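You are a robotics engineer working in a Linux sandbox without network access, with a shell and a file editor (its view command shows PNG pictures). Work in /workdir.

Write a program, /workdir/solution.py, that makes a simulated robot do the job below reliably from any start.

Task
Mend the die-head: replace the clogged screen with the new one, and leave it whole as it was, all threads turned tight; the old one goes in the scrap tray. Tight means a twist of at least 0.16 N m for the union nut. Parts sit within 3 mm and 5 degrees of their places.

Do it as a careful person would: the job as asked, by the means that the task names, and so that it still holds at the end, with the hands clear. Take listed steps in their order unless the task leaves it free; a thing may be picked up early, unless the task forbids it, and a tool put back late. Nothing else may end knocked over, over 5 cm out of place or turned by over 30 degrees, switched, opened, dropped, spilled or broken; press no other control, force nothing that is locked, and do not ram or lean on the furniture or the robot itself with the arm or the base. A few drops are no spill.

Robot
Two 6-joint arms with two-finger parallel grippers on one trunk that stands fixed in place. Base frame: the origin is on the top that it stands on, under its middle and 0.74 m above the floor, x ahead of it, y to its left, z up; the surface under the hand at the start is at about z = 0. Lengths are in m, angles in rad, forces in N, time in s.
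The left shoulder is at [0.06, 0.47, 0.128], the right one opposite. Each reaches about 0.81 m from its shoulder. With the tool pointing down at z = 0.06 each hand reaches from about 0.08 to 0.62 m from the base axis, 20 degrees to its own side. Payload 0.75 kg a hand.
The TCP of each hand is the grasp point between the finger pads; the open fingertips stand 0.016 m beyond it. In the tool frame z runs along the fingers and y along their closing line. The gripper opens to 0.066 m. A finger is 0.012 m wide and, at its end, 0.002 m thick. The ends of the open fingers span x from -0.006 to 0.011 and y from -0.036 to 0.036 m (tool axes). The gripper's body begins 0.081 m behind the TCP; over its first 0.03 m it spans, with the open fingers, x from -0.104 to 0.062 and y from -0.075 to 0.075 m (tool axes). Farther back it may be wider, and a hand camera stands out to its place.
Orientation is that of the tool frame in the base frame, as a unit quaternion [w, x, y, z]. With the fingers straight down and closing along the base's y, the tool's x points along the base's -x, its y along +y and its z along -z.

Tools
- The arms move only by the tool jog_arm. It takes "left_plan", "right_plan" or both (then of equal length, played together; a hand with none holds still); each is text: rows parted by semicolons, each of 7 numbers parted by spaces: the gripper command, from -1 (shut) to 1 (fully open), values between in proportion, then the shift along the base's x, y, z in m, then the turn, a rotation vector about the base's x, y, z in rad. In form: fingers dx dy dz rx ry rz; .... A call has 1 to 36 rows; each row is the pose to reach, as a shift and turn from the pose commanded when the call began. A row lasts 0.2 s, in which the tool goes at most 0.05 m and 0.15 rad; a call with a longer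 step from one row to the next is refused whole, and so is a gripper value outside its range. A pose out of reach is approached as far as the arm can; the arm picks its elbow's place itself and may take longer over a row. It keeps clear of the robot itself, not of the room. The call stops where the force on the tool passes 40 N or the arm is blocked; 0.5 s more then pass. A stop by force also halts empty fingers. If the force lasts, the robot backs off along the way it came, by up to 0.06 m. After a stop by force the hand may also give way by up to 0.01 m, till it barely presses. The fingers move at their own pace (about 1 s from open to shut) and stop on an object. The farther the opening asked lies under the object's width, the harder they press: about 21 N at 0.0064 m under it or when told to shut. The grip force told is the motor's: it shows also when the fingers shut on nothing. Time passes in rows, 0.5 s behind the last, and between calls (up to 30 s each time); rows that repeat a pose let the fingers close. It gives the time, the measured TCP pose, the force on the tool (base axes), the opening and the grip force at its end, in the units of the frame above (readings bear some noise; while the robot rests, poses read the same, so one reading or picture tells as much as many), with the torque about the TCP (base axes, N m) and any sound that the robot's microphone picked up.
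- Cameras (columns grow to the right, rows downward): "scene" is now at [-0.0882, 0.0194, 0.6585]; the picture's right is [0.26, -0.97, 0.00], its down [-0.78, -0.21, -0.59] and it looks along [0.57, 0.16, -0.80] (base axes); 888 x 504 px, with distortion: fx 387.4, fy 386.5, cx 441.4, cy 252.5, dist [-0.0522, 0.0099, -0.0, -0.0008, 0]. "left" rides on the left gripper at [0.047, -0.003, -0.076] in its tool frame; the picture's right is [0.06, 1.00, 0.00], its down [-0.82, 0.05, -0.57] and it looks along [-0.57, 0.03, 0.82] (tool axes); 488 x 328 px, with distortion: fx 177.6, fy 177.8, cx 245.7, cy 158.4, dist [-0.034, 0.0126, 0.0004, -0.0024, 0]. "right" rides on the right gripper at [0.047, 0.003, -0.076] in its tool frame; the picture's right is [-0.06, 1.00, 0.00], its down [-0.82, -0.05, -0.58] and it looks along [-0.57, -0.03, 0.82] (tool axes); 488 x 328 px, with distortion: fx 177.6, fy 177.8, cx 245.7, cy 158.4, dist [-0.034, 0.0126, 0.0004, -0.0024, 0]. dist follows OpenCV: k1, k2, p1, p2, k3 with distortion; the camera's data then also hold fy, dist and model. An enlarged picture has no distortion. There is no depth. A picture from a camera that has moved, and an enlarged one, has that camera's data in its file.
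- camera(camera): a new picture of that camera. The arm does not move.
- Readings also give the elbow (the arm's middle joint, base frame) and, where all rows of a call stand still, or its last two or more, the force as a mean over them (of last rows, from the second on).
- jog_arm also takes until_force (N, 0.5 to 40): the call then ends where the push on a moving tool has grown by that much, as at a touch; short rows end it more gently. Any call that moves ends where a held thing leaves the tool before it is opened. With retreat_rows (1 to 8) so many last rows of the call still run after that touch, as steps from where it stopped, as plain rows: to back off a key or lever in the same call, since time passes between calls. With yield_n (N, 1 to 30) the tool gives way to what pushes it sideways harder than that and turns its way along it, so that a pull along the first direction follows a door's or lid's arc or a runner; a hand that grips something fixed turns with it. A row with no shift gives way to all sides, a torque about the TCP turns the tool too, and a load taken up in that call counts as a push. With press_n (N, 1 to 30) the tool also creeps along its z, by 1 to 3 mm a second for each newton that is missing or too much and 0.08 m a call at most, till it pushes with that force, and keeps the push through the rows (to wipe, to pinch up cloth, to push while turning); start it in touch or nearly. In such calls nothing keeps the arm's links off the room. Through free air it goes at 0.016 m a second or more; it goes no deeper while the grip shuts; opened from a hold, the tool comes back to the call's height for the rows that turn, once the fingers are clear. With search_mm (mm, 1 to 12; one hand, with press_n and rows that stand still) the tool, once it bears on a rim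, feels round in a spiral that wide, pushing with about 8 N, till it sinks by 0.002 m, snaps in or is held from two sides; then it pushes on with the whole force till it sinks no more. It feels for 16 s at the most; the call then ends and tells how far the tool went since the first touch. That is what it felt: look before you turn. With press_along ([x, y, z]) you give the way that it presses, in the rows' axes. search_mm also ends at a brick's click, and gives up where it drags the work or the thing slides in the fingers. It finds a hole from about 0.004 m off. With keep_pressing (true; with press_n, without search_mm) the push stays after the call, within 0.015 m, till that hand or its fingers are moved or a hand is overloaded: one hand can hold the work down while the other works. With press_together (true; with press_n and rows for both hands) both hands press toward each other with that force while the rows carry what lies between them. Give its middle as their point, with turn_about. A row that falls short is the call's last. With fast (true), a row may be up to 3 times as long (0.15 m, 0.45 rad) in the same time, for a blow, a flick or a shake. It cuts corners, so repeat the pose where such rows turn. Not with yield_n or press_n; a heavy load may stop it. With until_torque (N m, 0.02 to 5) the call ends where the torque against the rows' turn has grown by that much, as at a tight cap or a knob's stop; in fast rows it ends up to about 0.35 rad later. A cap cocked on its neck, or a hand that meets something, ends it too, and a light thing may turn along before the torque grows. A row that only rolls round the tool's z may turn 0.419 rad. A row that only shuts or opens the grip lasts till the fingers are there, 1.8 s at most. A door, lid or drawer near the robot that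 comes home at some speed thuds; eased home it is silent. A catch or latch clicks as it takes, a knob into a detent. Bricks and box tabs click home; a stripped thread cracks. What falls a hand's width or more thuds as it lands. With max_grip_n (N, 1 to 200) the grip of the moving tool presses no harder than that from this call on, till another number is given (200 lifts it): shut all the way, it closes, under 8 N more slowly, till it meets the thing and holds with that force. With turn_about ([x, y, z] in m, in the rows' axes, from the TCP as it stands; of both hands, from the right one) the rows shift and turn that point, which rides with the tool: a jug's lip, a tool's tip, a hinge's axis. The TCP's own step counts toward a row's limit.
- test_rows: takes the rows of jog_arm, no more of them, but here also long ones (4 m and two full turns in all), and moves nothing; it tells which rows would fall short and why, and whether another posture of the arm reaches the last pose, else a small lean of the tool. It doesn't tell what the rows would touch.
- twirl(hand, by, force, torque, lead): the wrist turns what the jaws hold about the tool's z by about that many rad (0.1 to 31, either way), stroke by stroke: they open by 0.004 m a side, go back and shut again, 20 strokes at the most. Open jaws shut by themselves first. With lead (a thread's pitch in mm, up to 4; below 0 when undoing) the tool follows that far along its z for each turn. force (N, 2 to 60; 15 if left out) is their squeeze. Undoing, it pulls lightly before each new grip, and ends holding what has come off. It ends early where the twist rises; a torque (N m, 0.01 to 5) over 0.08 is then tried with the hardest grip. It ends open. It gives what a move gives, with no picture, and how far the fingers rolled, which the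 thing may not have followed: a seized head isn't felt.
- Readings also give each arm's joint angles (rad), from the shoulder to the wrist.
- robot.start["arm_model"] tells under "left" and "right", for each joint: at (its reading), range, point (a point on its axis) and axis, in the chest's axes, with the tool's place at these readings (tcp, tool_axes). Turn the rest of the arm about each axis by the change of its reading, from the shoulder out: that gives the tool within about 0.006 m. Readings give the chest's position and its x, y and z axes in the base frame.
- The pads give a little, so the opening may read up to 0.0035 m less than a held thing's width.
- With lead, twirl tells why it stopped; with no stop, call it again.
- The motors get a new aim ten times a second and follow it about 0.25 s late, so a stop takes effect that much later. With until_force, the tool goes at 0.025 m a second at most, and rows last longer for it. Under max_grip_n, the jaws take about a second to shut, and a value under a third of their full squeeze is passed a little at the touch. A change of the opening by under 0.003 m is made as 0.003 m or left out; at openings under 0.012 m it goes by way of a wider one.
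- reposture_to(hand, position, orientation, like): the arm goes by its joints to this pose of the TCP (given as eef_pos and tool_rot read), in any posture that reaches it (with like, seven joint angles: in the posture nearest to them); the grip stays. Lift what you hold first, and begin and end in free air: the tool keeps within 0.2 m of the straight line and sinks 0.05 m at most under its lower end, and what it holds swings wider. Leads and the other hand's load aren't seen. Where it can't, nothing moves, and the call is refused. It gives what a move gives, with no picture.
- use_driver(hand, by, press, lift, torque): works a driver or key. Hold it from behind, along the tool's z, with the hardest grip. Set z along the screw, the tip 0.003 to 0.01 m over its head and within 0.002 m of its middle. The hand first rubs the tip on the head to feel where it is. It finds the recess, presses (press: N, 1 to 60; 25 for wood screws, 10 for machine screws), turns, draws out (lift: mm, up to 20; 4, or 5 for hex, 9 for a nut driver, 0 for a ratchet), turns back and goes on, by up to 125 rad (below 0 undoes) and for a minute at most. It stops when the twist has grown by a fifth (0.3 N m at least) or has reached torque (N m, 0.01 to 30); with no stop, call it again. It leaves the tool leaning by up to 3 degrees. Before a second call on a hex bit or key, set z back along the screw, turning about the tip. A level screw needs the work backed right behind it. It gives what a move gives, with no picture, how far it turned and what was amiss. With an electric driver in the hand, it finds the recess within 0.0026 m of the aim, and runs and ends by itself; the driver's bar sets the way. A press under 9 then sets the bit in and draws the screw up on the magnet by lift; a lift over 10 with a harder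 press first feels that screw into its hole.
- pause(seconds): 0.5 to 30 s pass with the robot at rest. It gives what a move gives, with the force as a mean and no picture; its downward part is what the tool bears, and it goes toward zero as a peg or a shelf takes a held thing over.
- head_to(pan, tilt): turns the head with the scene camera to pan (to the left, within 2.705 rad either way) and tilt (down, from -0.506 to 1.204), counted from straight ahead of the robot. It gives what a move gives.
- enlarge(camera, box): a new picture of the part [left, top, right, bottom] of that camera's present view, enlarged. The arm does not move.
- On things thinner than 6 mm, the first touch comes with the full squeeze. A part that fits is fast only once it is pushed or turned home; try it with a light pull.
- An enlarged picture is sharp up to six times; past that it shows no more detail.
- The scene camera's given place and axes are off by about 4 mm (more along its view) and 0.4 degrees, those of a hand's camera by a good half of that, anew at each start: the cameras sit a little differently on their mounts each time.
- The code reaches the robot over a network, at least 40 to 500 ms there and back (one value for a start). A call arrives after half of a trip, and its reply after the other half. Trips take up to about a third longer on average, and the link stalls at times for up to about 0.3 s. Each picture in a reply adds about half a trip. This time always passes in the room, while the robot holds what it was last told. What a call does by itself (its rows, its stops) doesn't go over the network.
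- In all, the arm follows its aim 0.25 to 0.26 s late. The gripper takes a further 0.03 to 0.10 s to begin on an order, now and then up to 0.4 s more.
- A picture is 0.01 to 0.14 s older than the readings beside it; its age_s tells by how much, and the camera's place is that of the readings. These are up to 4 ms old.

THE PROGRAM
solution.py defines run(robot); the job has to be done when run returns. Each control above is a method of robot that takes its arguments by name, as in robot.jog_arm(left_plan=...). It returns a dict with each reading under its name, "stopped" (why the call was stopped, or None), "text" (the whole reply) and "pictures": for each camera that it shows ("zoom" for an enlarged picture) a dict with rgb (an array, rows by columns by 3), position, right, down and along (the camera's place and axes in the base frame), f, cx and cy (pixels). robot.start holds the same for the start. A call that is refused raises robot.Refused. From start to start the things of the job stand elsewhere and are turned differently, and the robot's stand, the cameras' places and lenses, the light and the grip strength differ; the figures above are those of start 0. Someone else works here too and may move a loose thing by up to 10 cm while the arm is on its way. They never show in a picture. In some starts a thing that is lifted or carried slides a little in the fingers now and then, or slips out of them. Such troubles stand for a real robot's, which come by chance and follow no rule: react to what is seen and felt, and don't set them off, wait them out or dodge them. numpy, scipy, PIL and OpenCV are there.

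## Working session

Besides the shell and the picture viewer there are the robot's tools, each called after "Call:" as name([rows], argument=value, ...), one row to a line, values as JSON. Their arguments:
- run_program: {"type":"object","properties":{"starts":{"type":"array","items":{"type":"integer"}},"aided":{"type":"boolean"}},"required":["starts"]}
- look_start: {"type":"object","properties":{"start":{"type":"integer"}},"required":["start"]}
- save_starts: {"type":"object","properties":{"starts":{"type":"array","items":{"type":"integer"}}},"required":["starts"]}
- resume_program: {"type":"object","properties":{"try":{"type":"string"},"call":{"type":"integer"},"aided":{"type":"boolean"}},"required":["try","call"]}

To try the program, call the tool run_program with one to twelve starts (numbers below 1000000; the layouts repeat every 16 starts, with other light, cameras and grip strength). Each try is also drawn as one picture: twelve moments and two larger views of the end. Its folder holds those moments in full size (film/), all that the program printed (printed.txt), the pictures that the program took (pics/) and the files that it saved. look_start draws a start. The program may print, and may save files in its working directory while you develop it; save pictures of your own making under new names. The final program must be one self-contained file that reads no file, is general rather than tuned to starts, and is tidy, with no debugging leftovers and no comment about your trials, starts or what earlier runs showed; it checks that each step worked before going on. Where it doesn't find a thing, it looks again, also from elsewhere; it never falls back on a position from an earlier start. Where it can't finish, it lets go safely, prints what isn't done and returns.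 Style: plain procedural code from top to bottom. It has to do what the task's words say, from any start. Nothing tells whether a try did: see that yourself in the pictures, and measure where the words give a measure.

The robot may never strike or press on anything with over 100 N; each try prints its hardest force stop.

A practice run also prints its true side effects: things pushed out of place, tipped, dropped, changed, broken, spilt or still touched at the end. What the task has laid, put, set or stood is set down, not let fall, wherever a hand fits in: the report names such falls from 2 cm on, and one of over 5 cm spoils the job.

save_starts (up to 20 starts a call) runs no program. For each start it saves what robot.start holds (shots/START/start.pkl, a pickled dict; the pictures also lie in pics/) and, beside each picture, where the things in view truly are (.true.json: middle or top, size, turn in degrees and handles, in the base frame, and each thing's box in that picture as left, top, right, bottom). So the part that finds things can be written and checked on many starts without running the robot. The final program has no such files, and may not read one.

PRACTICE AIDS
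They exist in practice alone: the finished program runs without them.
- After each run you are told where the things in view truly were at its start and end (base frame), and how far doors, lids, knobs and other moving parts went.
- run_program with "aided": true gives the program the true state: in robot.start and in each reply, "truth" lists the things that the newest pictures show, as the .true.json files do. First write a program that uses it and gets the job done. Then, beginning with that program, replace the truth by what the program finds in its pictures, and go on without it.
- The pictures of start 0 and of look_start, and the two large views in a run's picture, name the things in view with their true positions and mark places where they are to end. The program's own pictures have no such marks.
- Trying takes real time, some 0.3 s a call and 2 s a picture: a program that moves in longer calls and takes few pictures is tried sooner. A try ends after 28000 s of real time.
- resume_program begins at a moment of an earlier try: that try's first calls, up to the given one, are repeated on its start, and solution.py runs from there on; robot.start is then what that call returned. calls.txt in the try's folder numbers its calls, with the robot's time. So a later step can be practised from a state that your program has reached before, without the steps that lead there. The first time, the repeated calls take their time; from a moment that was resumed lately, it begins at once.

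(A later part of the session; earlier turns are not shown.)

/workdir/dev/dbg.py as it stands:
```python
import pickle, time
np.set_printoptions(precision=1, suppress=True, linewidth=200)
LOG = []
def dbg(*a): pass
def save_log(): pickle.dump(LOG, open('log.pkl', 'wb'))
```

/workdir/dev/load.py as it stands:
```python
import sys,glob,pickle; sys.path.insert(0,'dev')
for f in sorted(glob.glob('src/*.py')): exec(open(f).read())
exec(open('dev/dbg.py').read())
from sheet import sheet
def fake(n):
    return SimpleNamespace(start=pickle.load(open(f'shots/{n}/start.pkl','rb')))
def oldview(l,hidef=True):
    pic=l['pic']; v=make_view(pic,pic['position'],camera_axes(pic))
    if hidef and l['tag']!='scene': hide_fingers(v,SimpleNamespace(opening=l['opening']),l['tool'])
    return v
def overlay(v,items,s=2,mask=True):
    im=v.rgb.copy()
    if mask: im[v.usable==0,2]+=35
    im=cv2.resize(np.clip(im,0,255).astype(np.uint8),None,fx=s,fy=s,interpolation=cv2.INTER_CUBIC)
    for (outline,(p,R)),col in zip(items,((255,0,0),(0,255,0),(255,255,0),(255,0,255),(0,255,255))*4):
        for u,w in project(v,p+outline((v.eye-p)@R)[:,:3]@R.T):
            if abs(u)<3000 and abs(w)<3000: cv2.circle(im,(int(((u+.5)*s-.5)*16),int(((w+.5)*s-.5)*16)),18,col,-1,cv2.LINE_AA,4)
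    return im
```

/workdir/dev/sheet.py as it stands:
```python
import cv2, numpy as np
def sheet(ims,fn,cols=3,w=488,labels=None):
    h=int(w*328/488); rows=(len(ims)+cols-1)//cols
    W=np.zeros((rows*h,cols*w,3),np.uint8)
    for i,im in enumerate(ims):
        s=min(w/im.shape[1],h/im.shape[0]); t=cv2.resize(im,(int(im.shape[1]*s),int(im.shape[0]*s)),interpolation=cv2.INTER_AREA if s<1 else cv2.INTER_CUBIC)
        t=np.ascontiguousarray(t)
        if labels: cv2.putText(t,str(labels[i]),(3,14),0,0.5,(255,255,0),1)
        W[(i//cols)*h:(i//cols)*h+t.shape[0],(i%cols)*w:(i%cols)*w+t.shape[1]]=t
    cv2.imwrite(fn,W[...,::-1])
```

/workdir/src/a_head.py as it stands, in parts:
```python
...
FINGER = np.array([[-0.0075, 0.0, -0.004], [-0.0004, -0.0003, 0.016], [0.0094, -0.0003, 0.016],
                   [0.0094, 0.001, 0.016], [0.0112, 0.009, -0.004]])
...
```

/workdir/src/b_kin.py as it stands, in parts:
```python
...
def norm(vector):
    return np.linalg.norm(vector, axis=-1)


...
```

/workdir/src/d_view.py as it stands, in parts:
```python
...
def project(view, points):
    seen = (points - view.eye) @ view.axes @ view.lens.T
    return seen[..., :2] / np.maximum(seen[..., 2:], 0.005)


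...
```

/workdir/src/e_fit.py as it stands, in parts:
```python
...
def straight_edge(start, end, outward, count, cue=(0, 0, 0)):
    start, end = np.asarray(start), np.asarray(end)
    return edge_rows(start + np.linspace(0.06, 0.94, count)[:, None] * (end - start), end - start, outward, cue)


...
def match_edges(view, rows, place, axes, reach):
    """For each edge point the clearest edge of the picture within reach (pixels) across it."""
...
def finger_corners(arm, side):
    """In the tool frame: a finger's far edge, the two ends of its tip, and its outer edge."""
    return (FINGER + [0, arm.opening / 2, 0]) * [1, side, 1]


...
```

View /workdir/start0/pics/000_scene.png

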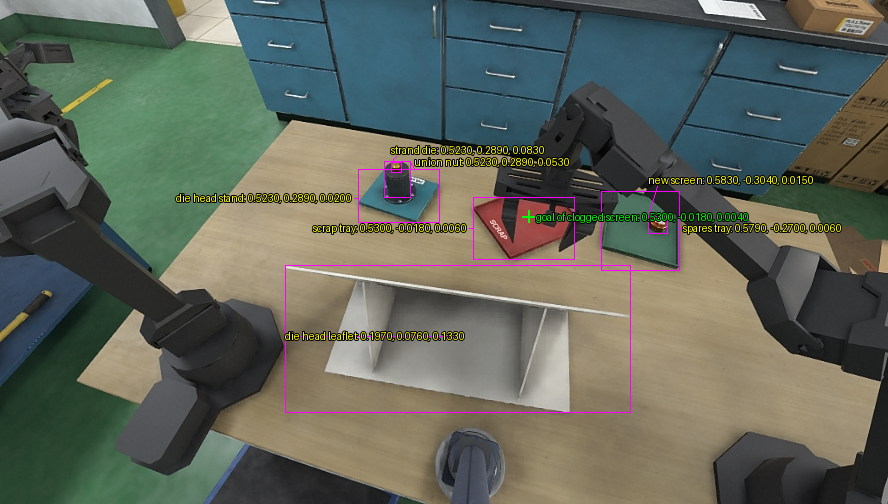

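```bash
cd /workdir && cat dev/oldfit.py dev/e5.py dev/e6.py; cat dev/geo.py; ls runs/011_start2 runs/011_start2/pics | head -80; python3 -c "
import pickle
L=pickle.load(open('runs/011_start2/log.pkl','rb')); print([(i,l['tag']) for i,l in enumerate(L)])
L=pickle.load(open('runs/010_start2/log.pkl','rb')); print([(i,l['tag']) for i,l in enumerate(L)])
"
```

```text
import numpy as np, cv2, pickle
from scipy.spatial.transform import Rotation as Rot
from scipy.optimize import least_squares
from scipy import ndimage
np.set_printoptions(precision=4, suppress=True, linewidth=200)
def quat(q): return Rot.from_quat([q[1],q[2],q[3],q[0]]).as_matrix()
def rv(v): return Rot.from_rotvec(v).as_matrix()
def camR(pic): return np.array([pic['right'],pic['down'],pic['along']]).T
def proj(pic,P,pos=None,R=None):
    pos=pic['position'] if pos is None else pos; R=camR(pic) if R is None else R
    c=(np.asarray(P)-pos)@R; x=c[...,0]/c[...,2]; y=c[...,1]/c[...,2]
    if 'dist' in pic:
        k1,k2,p1,p2,k3=pic['dist']; r2=x*x+y*y; s=1+k1*r2+k2*r2*r2+k3*r2**3
        x,y=x*s+2*p1*x*y+p2*(r2+2*x*x), y*s+p1*(r2+2*y*y)+2*p2*x*y
    return np.stack([pic['f']*x+pic['cx'],pic.get('fy',pic['f'])*y+pic['cy']],-1)
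def circ(c,r,z,n=48):
    a=np.linspace(0,2*np.pi,n,endpoint=False); return np.stack([c[0]+r*np.cos(a),c[1]+r*np.sin(a),0*a+z],-1)
def rect(c,yaw,a,b,z,n=20):
    t=np.linspace(-.92,.92,n); o=np.ones(n)
    P=np.concatenate([np.stack([a*o,b*t],-1),np.stack([-a*t,b*o],-1),np.stack([-a*o,-b*t],-1),np.stack([a*t,-b*o],-1)])
    P=np.c_[P,np.full(4*n,z)]
    return P@rv([0,0,yaw]).T+[c[0],c[1],0]
def draw(im,uv,col,s=3):
    for u,v in uv:
        if abs(u)<5000 and abs(v)<5000: cv2.circle(im,(int(round(((u+.5)*s-.5)*16)),int(round(((v+.5)*s-.5)*16))),16,col,-1,cv2.LINE_AA,4)
def up(im,s=3): return cv2.resize(im,None,fx=s,fy=s,interpolation=cv2.INTER_CUBIC)
def sample0(img,uv,n,rng,step=0.5):
    s=np.arange(-rng,rng+1e-6,step); xy=(uv[:,None]+n[:,None]*s[None,:,None]).astype(np.float32)
    return s,cv2.remap(img,xy[...,0],xy[...,1],cv2.INTER_LINEAR,borderMode=cv2.BORDER_REPLICATE)
G0=dict(ph=.012,ch=.001,fr=.045,fz=.018,nr=.027,nz=.083,tr=.006,cr=.01,cz=.096)
def model(G,c,yaw,pos,parts):
    out=[]
    R=rv([0,0,yaw]); loc=(pos-[c[0],c[1],0])@R
    t=np.linspace(-.93,.93,24)
    if 'plate' in parts:
        for nx,ny,a,b in((1,0,.075,.065),(0,1,.065,.075),(-1,0,.075,.065),(0,-1,.065,.075)):
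            n=np.array([nx,ny,0.]); tt=np.array([-ny,nx,0.]); d=loc@n
            cand=[(a,G['ch']),(a,G['ph']-G['ch']),(a-G['ch'],G['ph'])]
            aa,z=max(cand,key=lambda q:(q[0]-d)/(loc[2]-q[1]))
            P=(n*aa+t[:,None]*b*tt+[0,0,z])@R.T+[c[0],c[1],0]
            out.append((P,np.tile(R@tt,(len(P),1)),np.tile(R@n,(len(P),1)),0))
    a=np.linspace(0,2*np.pi,40,endpoint=False); N=np.stack([np.cos(a),np.sin(a),0*a],-1); T=np.stack([-np.sin(a),np.cos(a),0*a],-1)
    C=np.array([c[0],c[1],0]); d=N@(pos-C)
    if 'flange' in parts:
        z=np.where(d>G['fr'],G['ph'],G['fz']); k=d>0.2*d.max()
        out.append(((C+N*G['fr']+z[:,None]*[0,0,1])[k],T[k],N[k],1))
    if 'nut' in parts:
        k=d<0; out.append(((C+N*G['nr']+[0,0,G['nz']])[k],T[k],N[k],2))
        out.append((C+N*G['cr']+[0,0,G['cz']],T,N,3))
    return [np.concatenate([o[i] for o in out]) for i in range(3)]+[np.concatenate([[o[3]]*len(o[0]) for o in out])]
def match(pic,pos,R,M,rng):
    P,T,N,K=M; uv=proj(pic,P,pos,R); t=proj(pic,P+1e-4*T,pos,R)-uv; t/=np.linalg.norm(t,axis=1)[:,None]
    n=np.stack([t[:,1],-t[:,0]],-1); n*=np.sign(((proj(pic,P+1e-4*N,pos,R)-uv)*n).sum(1))[:,None]
    img=cv2.GaussianBlur(pic['rgb'].astype(np.float32),(0,0),0.7)
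    s,pr=sample0(img,uv,n,rng+2)
    teal=(pr[...,1]+pr[...,2])/2-pr[...,0]
    g=np.gradient(teal,axis=1); mag=np.linalg.norm(np.gradient(pr,axis=1),axis=2)
    sc=np.where(K[:,None]==0,-g*(np.roll(teal,-5,1)<-15)*(np.roll(teal,5,1)>10),np.where((K[:,None]==1),g,mag))[:,4:-4]; s=s[4:-4]
    i=np.clip(sc.argmax(1),1,len(s)-2); r=np.arange(len(i)); a,b,c=sc[r,i-1],sc[r,i],sc[r,i+1]
    off=s[i]+0.5*np.clip(0.5*(a-c)/np.minimum(a-2*b+c,-1e-6),-1,1)
    H,W=img.shape[:2]; e=uv+n*off[:,None]
    ok=(b>1.5)&(e[:,0]>3)&(e[:,0]<W-4)&(e[:,1]>3)&(e[:,1]<H-4)
    return e,n,ok
def fit(pic,c,yaw,G=G0,full=('plate','flange','nut')):
    x=np.zeros(6); p0=pic['position']; R0=camR(pic)
    for rng,parts in((25,['plate']),(12,['plate']),(6,['plate']),(5,full),(3,full),(2,full)):
        pos,R=p0+x[:3],rv(x[3:])@R0
        M=model(G,c,yaw,pos,parts); e,n,ok=match(pic,pos,R,M,rng*pic['f']/177.)
        f=lambda x:np.r_[(((proj(pic,M[0],p0+x[:3],rv(x[3:])@R0)-e)*n).sum(1))[ok],x[:3]/.03,x[3:]/.2]
        x=least_squares(f,x,loss='cauchy',f_scale=max(0.3,rng/8)).x
    return x,(e,n,ok,pos),np.median(abs(f(x)))
def run(robot):
    arm=restore(robot,'/workdir/runs/008_start2/off.pkl'); arm.grip=-1
    c=np.array([.438,.249,0]); yaw=np.radians(49); h=heading_to(arm,c); R=pointing_down(h)
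    try:
        roll(arm,-1.6); both(arm,'nutheld'); tr()
        p,_=tool_pose(arm); o=arm.order
        for k in range(1,9):
            send(arm,[(o[0]+.005*k*UP,o[1])]); st(arm,'lift%d'%k)
        arm.load=.03
        for z in (.1,.125,.16):
            move(arm,[(np.r_[p[:2],z],R)],.008); st(arm,'up'); print((arm.order[0]-arm.read_place)*1e3, (inverse(arm,*arm.order,arm.q)-arm.q)*1e3); both(arm,'nutup'); tr()
        d=c+[0,.17,0]; Rd=pointing_down(heading_to(arm,d))
        move(arm,[(d+.16*UP,Rd),(d+.055*UP,Rd)],.02); st(arm,'over'); print((arm.order[0]-arm.read_place)*1e3, (inverse(arm,*arm.order,arm.q)-arm.q)*1e3)
        o=arm.order
        for k in range(1,8):
            send(arm,[(o[0]-.005*k*UP,o[1])]); st(arm,'down%d'%k)
        set_fingers(arm,1); st(arm,'open'); both(arm,'nutdown'); tr()
        move(arm,[(d+.1*UP,Rd)]); both(arm,'nutfree'); tr()
        move(arm,[(d+.14*UP,Rd),(c+.13*UP,R)]); calib(arm,c,yaw,'stack'); both(arm,'stack'); tr()
        snap(arm,'scene',scene_box(robot,c+.06*UP),'scene'); print(LOG[-1]['truth'])
        keep(arm,'stack')
    finally: save_log()
def run(robot):
    arm=restore(robot,'/workdir/runs/010_start2/stack.pkl'); arm.load=0
    c=np.array([.4385,.2493,0]); yaw=np.radians(49); h=heading_to(arm,c); R=pointing_down(h)
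    N=['die','plate','screen']
    try:
        for name,tip,foot,d in (('die',.081,.066,[.36,.38,0]),('plate',.053,.05,[.35,.48,0]),('screen',.037,.034,[.4,.56,0])):
            g=c+(tip+.016)*UP-R[:,0]*.004
            move(arm,[(c+.13*UP,R)]); settle(arm,g+.025*UP,R,.001); calib(arm,c,yaw,name+'above'); snap(arm,name+'abovez',ZB)
            settle(arm,g,R,.0008); calib(arm,c,yaw,name+'around'); snap(arm,name+'aroundz',ZB); st(arm,'around')
            set_fingers(arm,0); st(arm,'shut'); arm.load=.006
            move(arm,[(tool_pose(arm)[0]+.025*UP,R)],.006); st(arm,'up'); both(arm,name+'held'); tr([name])
            d=np.array(d); Rd=pointing_down(heading_to(arm,d)); z=tip-foot+.016
            move(arm,[(d+(tip+.04)*UP,Rd),(d+(z+.01)*UP,Rd)],.02); move(arm,[(d+(z-.003)*UP,Rd)],.004); st(arm,'down')
            set_fingers(arm,1); move(arm,[(d+.06*UP,Rd)]); both(arm,name+'free'); tr([name])
            move(arm,[(d+.08*UP,Rd),(d+.08*UP+Rd[:,0]*.09,Rd),(d+.03*UP+Rd[:,0]*.09,Rd)]); u,v=proj(snap(arm,name+'side'),d+.012*UP); snap(arm,name+'sidez',[int(u-54),int(v-36),int(u+54),int(v+36)])
            move(arm,[(d+.13*UP+Rd[:,0]*.09,Rd)])
        move(arm,[(c+.13*UP,R),(c+.08*UP,R)]); calib(arm,c,yaw,'bare'); snap(arm,'barez',[122,0,366,164]); keep(arm,'bare')
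        snap(arm,'scene',scene_box(robot,c+.03*UP),'scene')
        snap(arm,'scene',scene_box(robot,np.array([.4,.46,0.02]),200),'scene')
    finally: save_log()
exec(open('dev/load.py').read())
from scipy.optimize import least_squares
L=pickle.load(open('runs/010_start2/log.pkl','rb'))+pickle.load(open('runs/011_start2/log.pkl','rb'))
T={l['tag']:l for l in L}; c=np.array([.4385,.2493,0])
def held(t,dz,dx=.004): p,R=T[t]['tool']; return p+R@[dx,0,dz]
sets=dict(DISC=[('platesidez',[.346,.486,0]),('platefreez',[.346,.486,0]),('plateabovez',c+.05*UP),('platearoundz',c+.05*UP),('plateheldz',held('plateheldz',.02)),('screensidez',[.395,.566,0]),('screenfreez',[.395,.566,0])],
 DIE=[('diesidez',[.366,.402,0]),('diefreez',[.366,.402,0]),('dieabovez',c+.066*UP),('diearoundz',c+.066*UP),('stackz',c+.066*UP)],
 NUT=[('nutfreez',[.446,.423,0]),('nutdownz',[.446,.423,0]),('nutdown',[.446,.423,0]),('nutheldz',c+.031*UP),('nutfree',[.446,.423,0])])
ims=[]
for name,S in sets.items():
    shape=globals()[name]; ol=lambda e:part_outline(shape,e)
    for it in range(2):
        F=[]
        for t,p in S:
            v=oldview(T[t]); best=max((fit_outline([v],ol,(np.array(p)+[a,b,0],np.eye(3)),[.005]*3+[.015,.015,1e-4],[.03,.015,.008,.005,.003]) for a in(-.004,0,.004) for b in(-.004,0,.004)),key=lambda r:r[1])
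            F.append((v,best[0]))
            if it: print(t,(best[0][0]-p)*1e3,np.degrees(best[0][1][:2,2]),'%.2f'%best[1])
        out=[]
        for r,z in shape.rims:
            M=[]
            for v,(p,R) in F:
                rows=round_edge(r,z,96); rows=rows[in_sight(rows[:,:3],shape.profile,(v.eye-p)@R)]; M.append(match_edges(v,rows,p,R,2.) if len(rows) else None)
            def res(x): return np.concatenate([((project(v,p+(m[0]*[x[0]/r,x[0]/r,0]+x[1]*UP)@R.T)-m[1])*m[2]).sum(1)[m[3]>.5] for (v,(p,R)),m in zip(F,M) if m])
            s=least_squares(res,[r,z],loss='cauchy',f_scale=.4); out.append('(%.2f %.2f med %.2f)'%(*(s.x*1e3),np.median(abs(s.fun))))
    print(name,*out)
    ims+=[overlay(v,[(ol,P)]) for v,P in (F[0],F[3])]
sheet(ims,'my/a.png',2,800)
runs/011_start2:
bare.pkl
calls.txt
film
film.png
log.pkl
pics
printed.txt
solution.py

runs/011_start2/pics:
134_zoom.json
134_zoom.png
138_left.json
138_left.png
139_zoom.json
139_zoom.png
146_left.json
146_left.png
147_zoom.json
147_zoom.png
151_left.json
151_left.png
152_zoom.json
152_zoom.png
158_left.json
158_left.png
159_zoom.json
159_zoom.png
161_left.json
161_left.png
162_zoom.json
162_zoom.png
168_left.json
168_left.png
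169_zoom.json
169_zoom.png
172_left.json
172_left.png
173_zoom.json
173_zoom.png
176_left.json
176_left.png
178_zoom.json
178_zoom.png
183_left.json
183_left.png
184_zoom.json
184_zoom.png
187_left.json
187_left.png
188_zoom.json
188_zoom.png
194_left.json
194_left.png
195_zoom.json
195_zoom.png
198_left.json
198_left.png
199_zoom.json
199_zoom.png
202_left.json
202_left.png
203_zoom.json
203_zoom.png
209_left.json
209_left.png
210_zoom.json
210_zoom.png
212_left.json
212_left.png
213_zoom.json
213_zoom.png
217_left.json
217_left.png
218_zoom.json
218_zoom.png
219_zoom.json
219_zoom.png
220_zoom.json
[(0, 'dieabove'), (1, 'dieabovez'), (2, 'diearound'), (3, 'diearoundz'), (4, 'dieheld'), (5, 'dieheldz'), (6, 'diefree'), (7, 'diefreez'), (8, 'dieside'), (9, 'diesidez'), (10, 'plateabove'), (11, 'plateabovez'), (12, 'platearound'), (13, 'platearoundz'), (14, 'plateheld'), (15, 'plateheldz'), (16, 'platefree'), (17, 'platefreez'), (18, 'plateside'), (19, 'platesidez'), (20, 'screenabove'), (21, 'screenabovez'), (22, 'screenaround'), (23, 'screenaroundz'), (24, 'screenheld'), (25, 'screenheldz'), (26, 'screenfree'), (27, 'screenfreez'), (28, 'screenside'), (29, 'screensidez'), (30, 'bare'), (31, 'barez'), (32, 'scene'), (33, 'scene')]
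[(0, 'nutheld'), (1, 'nutheldz'), (2, 'nutup'), (3, 'nutupz'), (4, 'nutup'), (5, 'nutupz'), (6, 'nutup'), (7, 'nutupz'), (8, 'nutdown'), (9, 'nutdownz'), (10, 'nutfree'), (11, 'nutfreez'), (12, 'stack'), (13, 'stack'), (14, 'stackz'), (15, 'scene')]
```

```bash
cd /workdir && python3 -c "
exec(open('dev/load.py').read())
L=pickle.load(open('runs/010_start2/log.pkl','rb'))+pickle.load(open('runs/011_start2/log.pkl','rb'))
idx=[0,2,6,10,13,16+2,16+4,16+12,16+14,16+16,16+24,16+30]
sheet([L[i]['pic']['rgb'] for i in idx],'my/a.png',3,600,[L[i]['tag'] for i in idx])
"
```

```text
(no output)
```

View /workdir/my/a.png

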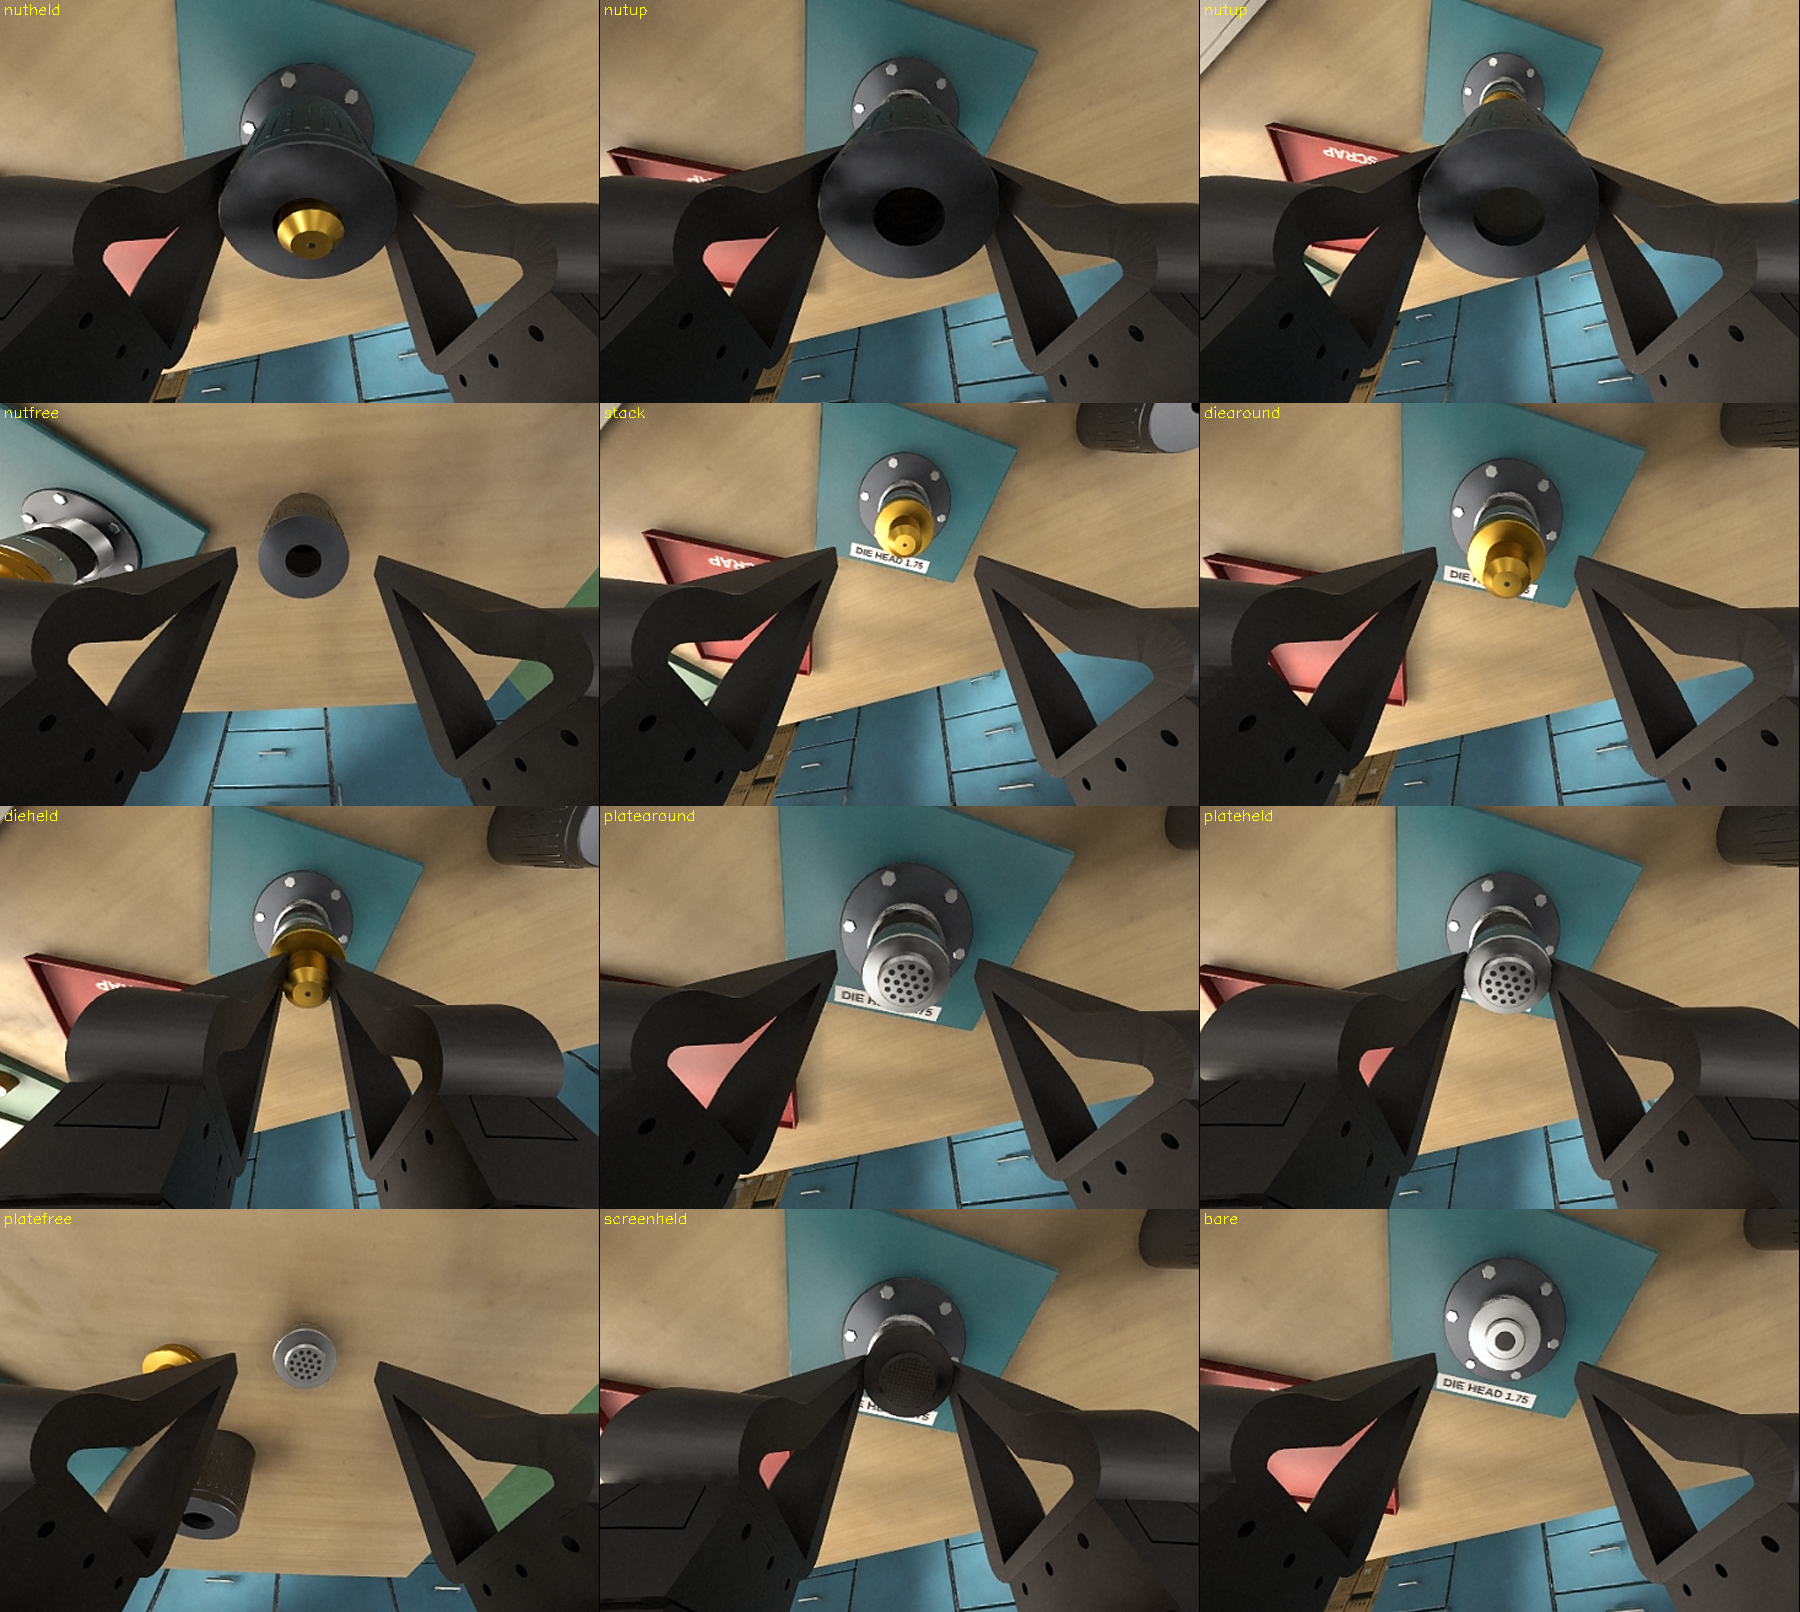

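```bash
cd /workdir && cat > dev/fing.py <<'E'
exec(open('dev/load.py').read())
from scipy.optimize import least_squares
np.set_printoptions(precision=2)
L=pickle.load(open('runs/010_start2/log.pkl','rb'))+pickle.load(open('runs/011_start2/log.pkl','rb'))
L=[l for l in L if l['tag']!='scene']
print({l['tag']:l['opening'] for l in L})
T={l['tag']:l for l in L}
ims=[]
for t in('platefreez','dieheldz','plateheldz','nutdownz'):
    l=T[t]; v=oldview(l,False); im=cv2.resize((np.clip(v.rgb/255,0,1)**.55*255).astype(np.uint8),None,fx=2,fy=2,interpolation=cv2.INTER_CUBIC)
    for side in(-1,1):
        c=l['tool'][0]+finger_corners(SimpleNamespace(opening=l['opening']),side)@l['tool'][1].T
        cv2.polylines(im,[((project(v,c)+.5)*2-.5).round().astype(np.int32)],False,(255,0,0),1)
    ims.append(im)
sheet(ims,'my/a.png',2,976)
E
python3 dev/fing.py
```

```text
{'nutheld': 0.0549, 'nutheldz': 0.0549, 'nutup': 0.0549, 'nutupz': 0.0549, 'nutdown': 0.0657, 'nutdownz': 0.0657, 'nutfree': 0.0657, 'nutfreez': 0.0657, 'stack': 0.0657, 'stackz': 0.0657, 'dieabove': 0.0657, 'dieabovez': 0.0657, 'diearound': 0.0657, 'diearoundz': 0.0657, 'dieheld': 0.0189, 'dieheldz': 0.0189, 'diefree': 0.0657, 'diefreez': 0.0657, 'dieside': 0.0657, 'diesidez': 0.0657, 'plateabove': 0.0657, 'plateabovez': 0.0657, 'platearound': 0.0657, 'platearoundz': 0.0657, 'plateheld': 0.0372, 'plateheldz': 0.0372, 'platefree': 0.066, 'platefreez': 0.066, 'plateside': 0.066, 'platesidez': 0.066, 'screenabove': 0.066, 'screenabovez': 0.066, 'screenaround': 0.066, 'screenaroundz': 0.066, 'screenheld': 0.0369, 'screenheldz': 0.0369, 'screenfree': 0.066, 'screenfreez': 0.066, 'screenside': 0.066, 'screensidez': 0.066, 'bare': 0.066, 'barez': 0.066}
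```

View /workdir/my/a.png

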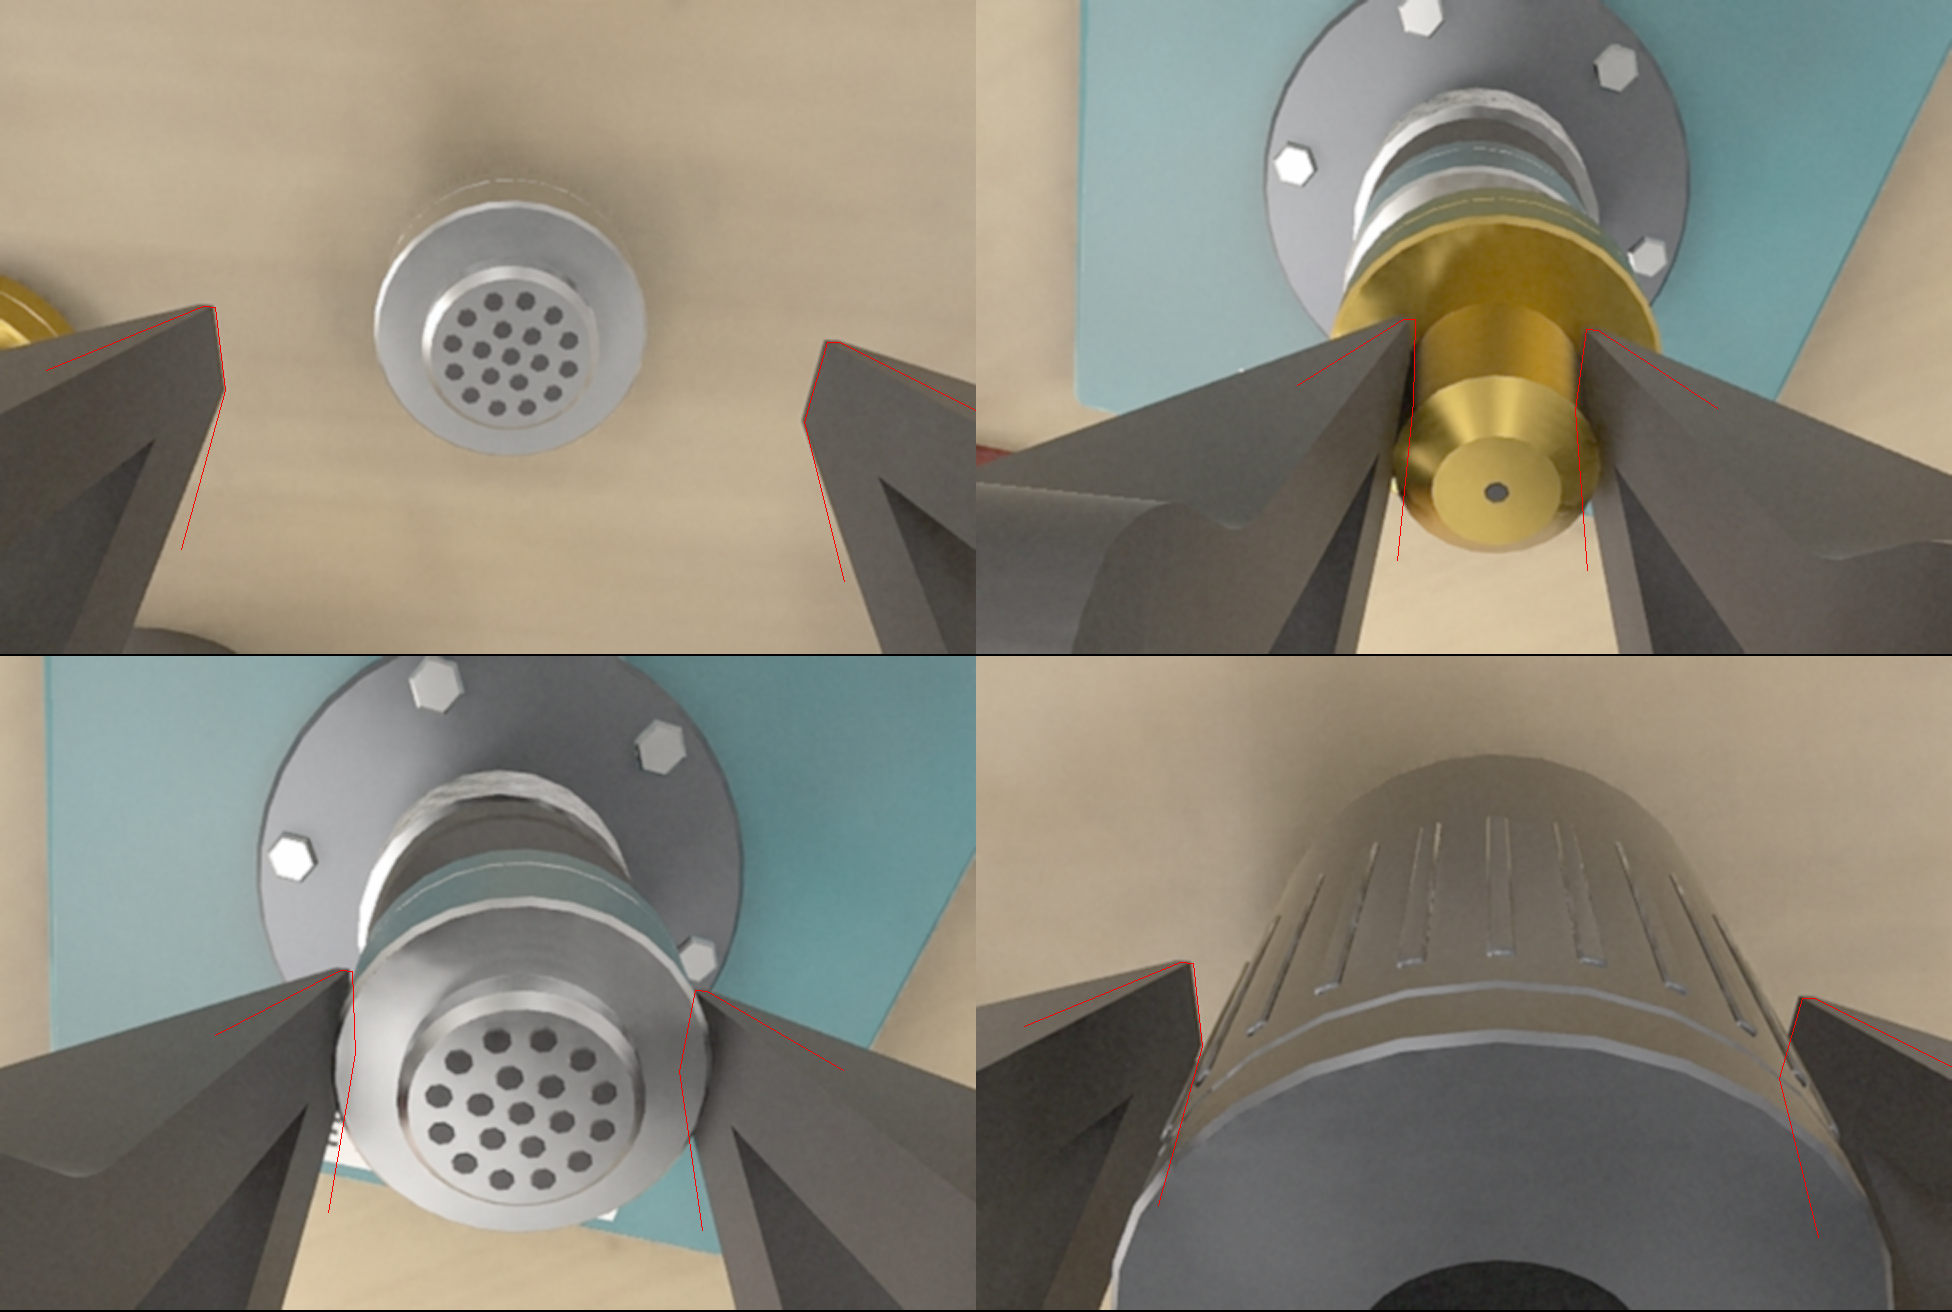

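```bash
cd /workdir && cat > dev/fing.py <<'E'
exec(open('dev/load.py').read())
from scipy.optimize import least_squares
np.set_printoptions(precision=2)
L=pickle.load(open('runs/010_start2/log.pkl','rb'))+pickle.load(open('runs/011_start2/log.pkl','rb'))
T={l['tag']:l for l in L}
tags=('platefreez','screenfreez','dieheldz','plateheldz','dieheld','plateheld','nutfree','screenfree')
V=[(oldview(T[t],False),T[t]) for t in tags]
def rows(a,b,l,side,out,n=30):
    m=np.array([1,side,1]); o=np.array([0,l['opening']/2,0])
    return straight_edge((a+o)*m,(b+o)*m,np.array(out)*m,n,(.58,.58,.58))
res_={}
for name,a,b,out in(('far',FINGER[1],np.array([-.009,0.002,-.014]),[-1,-1,0]),('outer',FINGER[3],np.array([.016,.016,-.014]),[1,0,1])):
    for reach in (25,12,5,3,2):
        M=[]
        for v,l in V:
            for side in(-1,1):
                r=rows(a,b,l,side,out); m=match_edges(v,r,*l['tool'],reach*v.lens[0,0]/470)
                k=m[3]>.9
                if name=='far' and 'held' in l['tag']: k&=m[0][:,2]<-.003
                M.append((v,l,side,m[1][k]))
        def res(x):
            o=[]
            for v,l,side,e in M:
                r=rows(np.r_[x[2:4],a[2]],np.r_[x[:2],b[2]],l,side,out,2); p=project(v,l['tool'][0]+r[:,:3]@l['tool'][1].T); d=p[1]-p[0]; n=d[::-1]*[1,-1]/norm(d)
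                o.append((e-p[0])@n)
            return np.r_[np.concatenate(o),(x[2:]-a0)*3000]
        a0=a[:2] if reach==25 else a0
        s=least_squares(res,np.r_[b[:2],a[:2]],loss='cauchy',f_scale=max(.4,reach/5),x_scale=1e-3); b=np.r_[s.x[:2],b[2]]; a=np.r_[s.x[2:],a[2]]
    print(name,a*1e3,b*1e3,np.median(abs(s.fun)),len(s.fun)); res_[name]=(a,b)
FINGER[1],FINGER[0]=res_['far']; FINGER[3],FINGER[4]=res_['outer']
ims=[]
for t in('platefreez','dieheldz','plateheld','dieheld'):
    l=T[t]; v=oldview(l,False); im=cv2.resize((np.clip(v.rgb/255,0,1)**.55*255).astype(np.uint8),None,fx=2,fy=2,interpolation=cv2.INTER_CUBIC)
    for side in(-1,1):
        c=l['tool'][0]+finger_corners(SimpleNamespace(opening=l['opening']),side)@l['tool'][1].T
        cv2.polylines(im,[((project(v,c)+.5)*2-.5).round().astype(np.int32)],False,(255,0,0),1)
    ims.append(im)
sheet(ims,'my/a.png',2,800)
E
python3 dev/fing.py
```

```text
far [-4.48  1.71 16.  ] [-12.68   3.34 -14.  ] 0.2772246951419897 316
outer [ 9.12  2.92 16.  ] [ 14.9  16.6 -14. ] 0.12434277803136244 418
```

View /workdir/my/a.png

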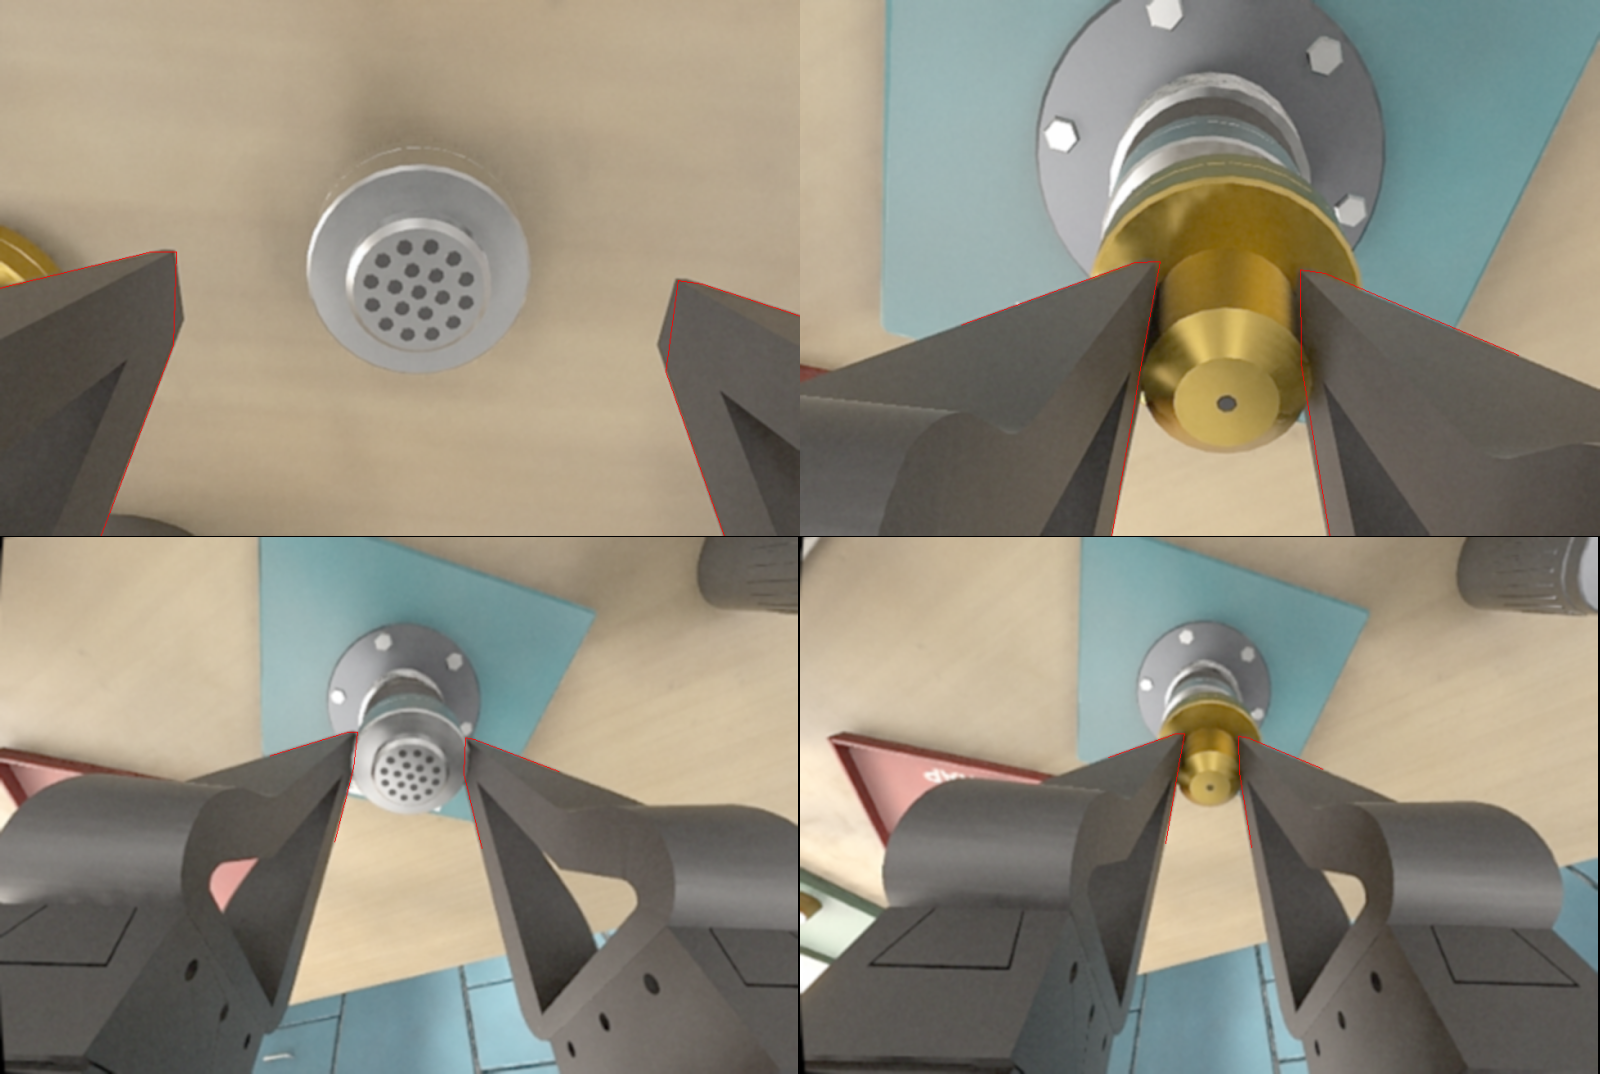

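```bash
cd /workdir && sed -i 's/(x\[2:\]-a0)\*3000/(x[2:]-a0)*300/; s/s=least_squares(res,np.r_\[b\[:2\],a\[:2\]\],loss=.cauchy.,/s=least_squares(lambda x:res(np.r_[x[:2],a0+np.tanh((x[2:]-a0)\/.0002)*.0002]),np.r_[b[:2],a0],loss="cauchy",/; s/a=np.r_\[s.x\[2:\],a\[2\]\]/a=np.r_[a0+np.tanh((s.x[2:]-a0)\/.0002)*.0002,a[2]]/' dev/fing.py && python3 dev/fing.py
```

```text
far [-0.6 -0.1 16. ] [-13.88   3.84 -14.  ] 0.45309045919138324 313
outer [ 9.6  1.2 16. ] [ 14.76  17.14 -14.  ] 0.18350800633949935 418
```

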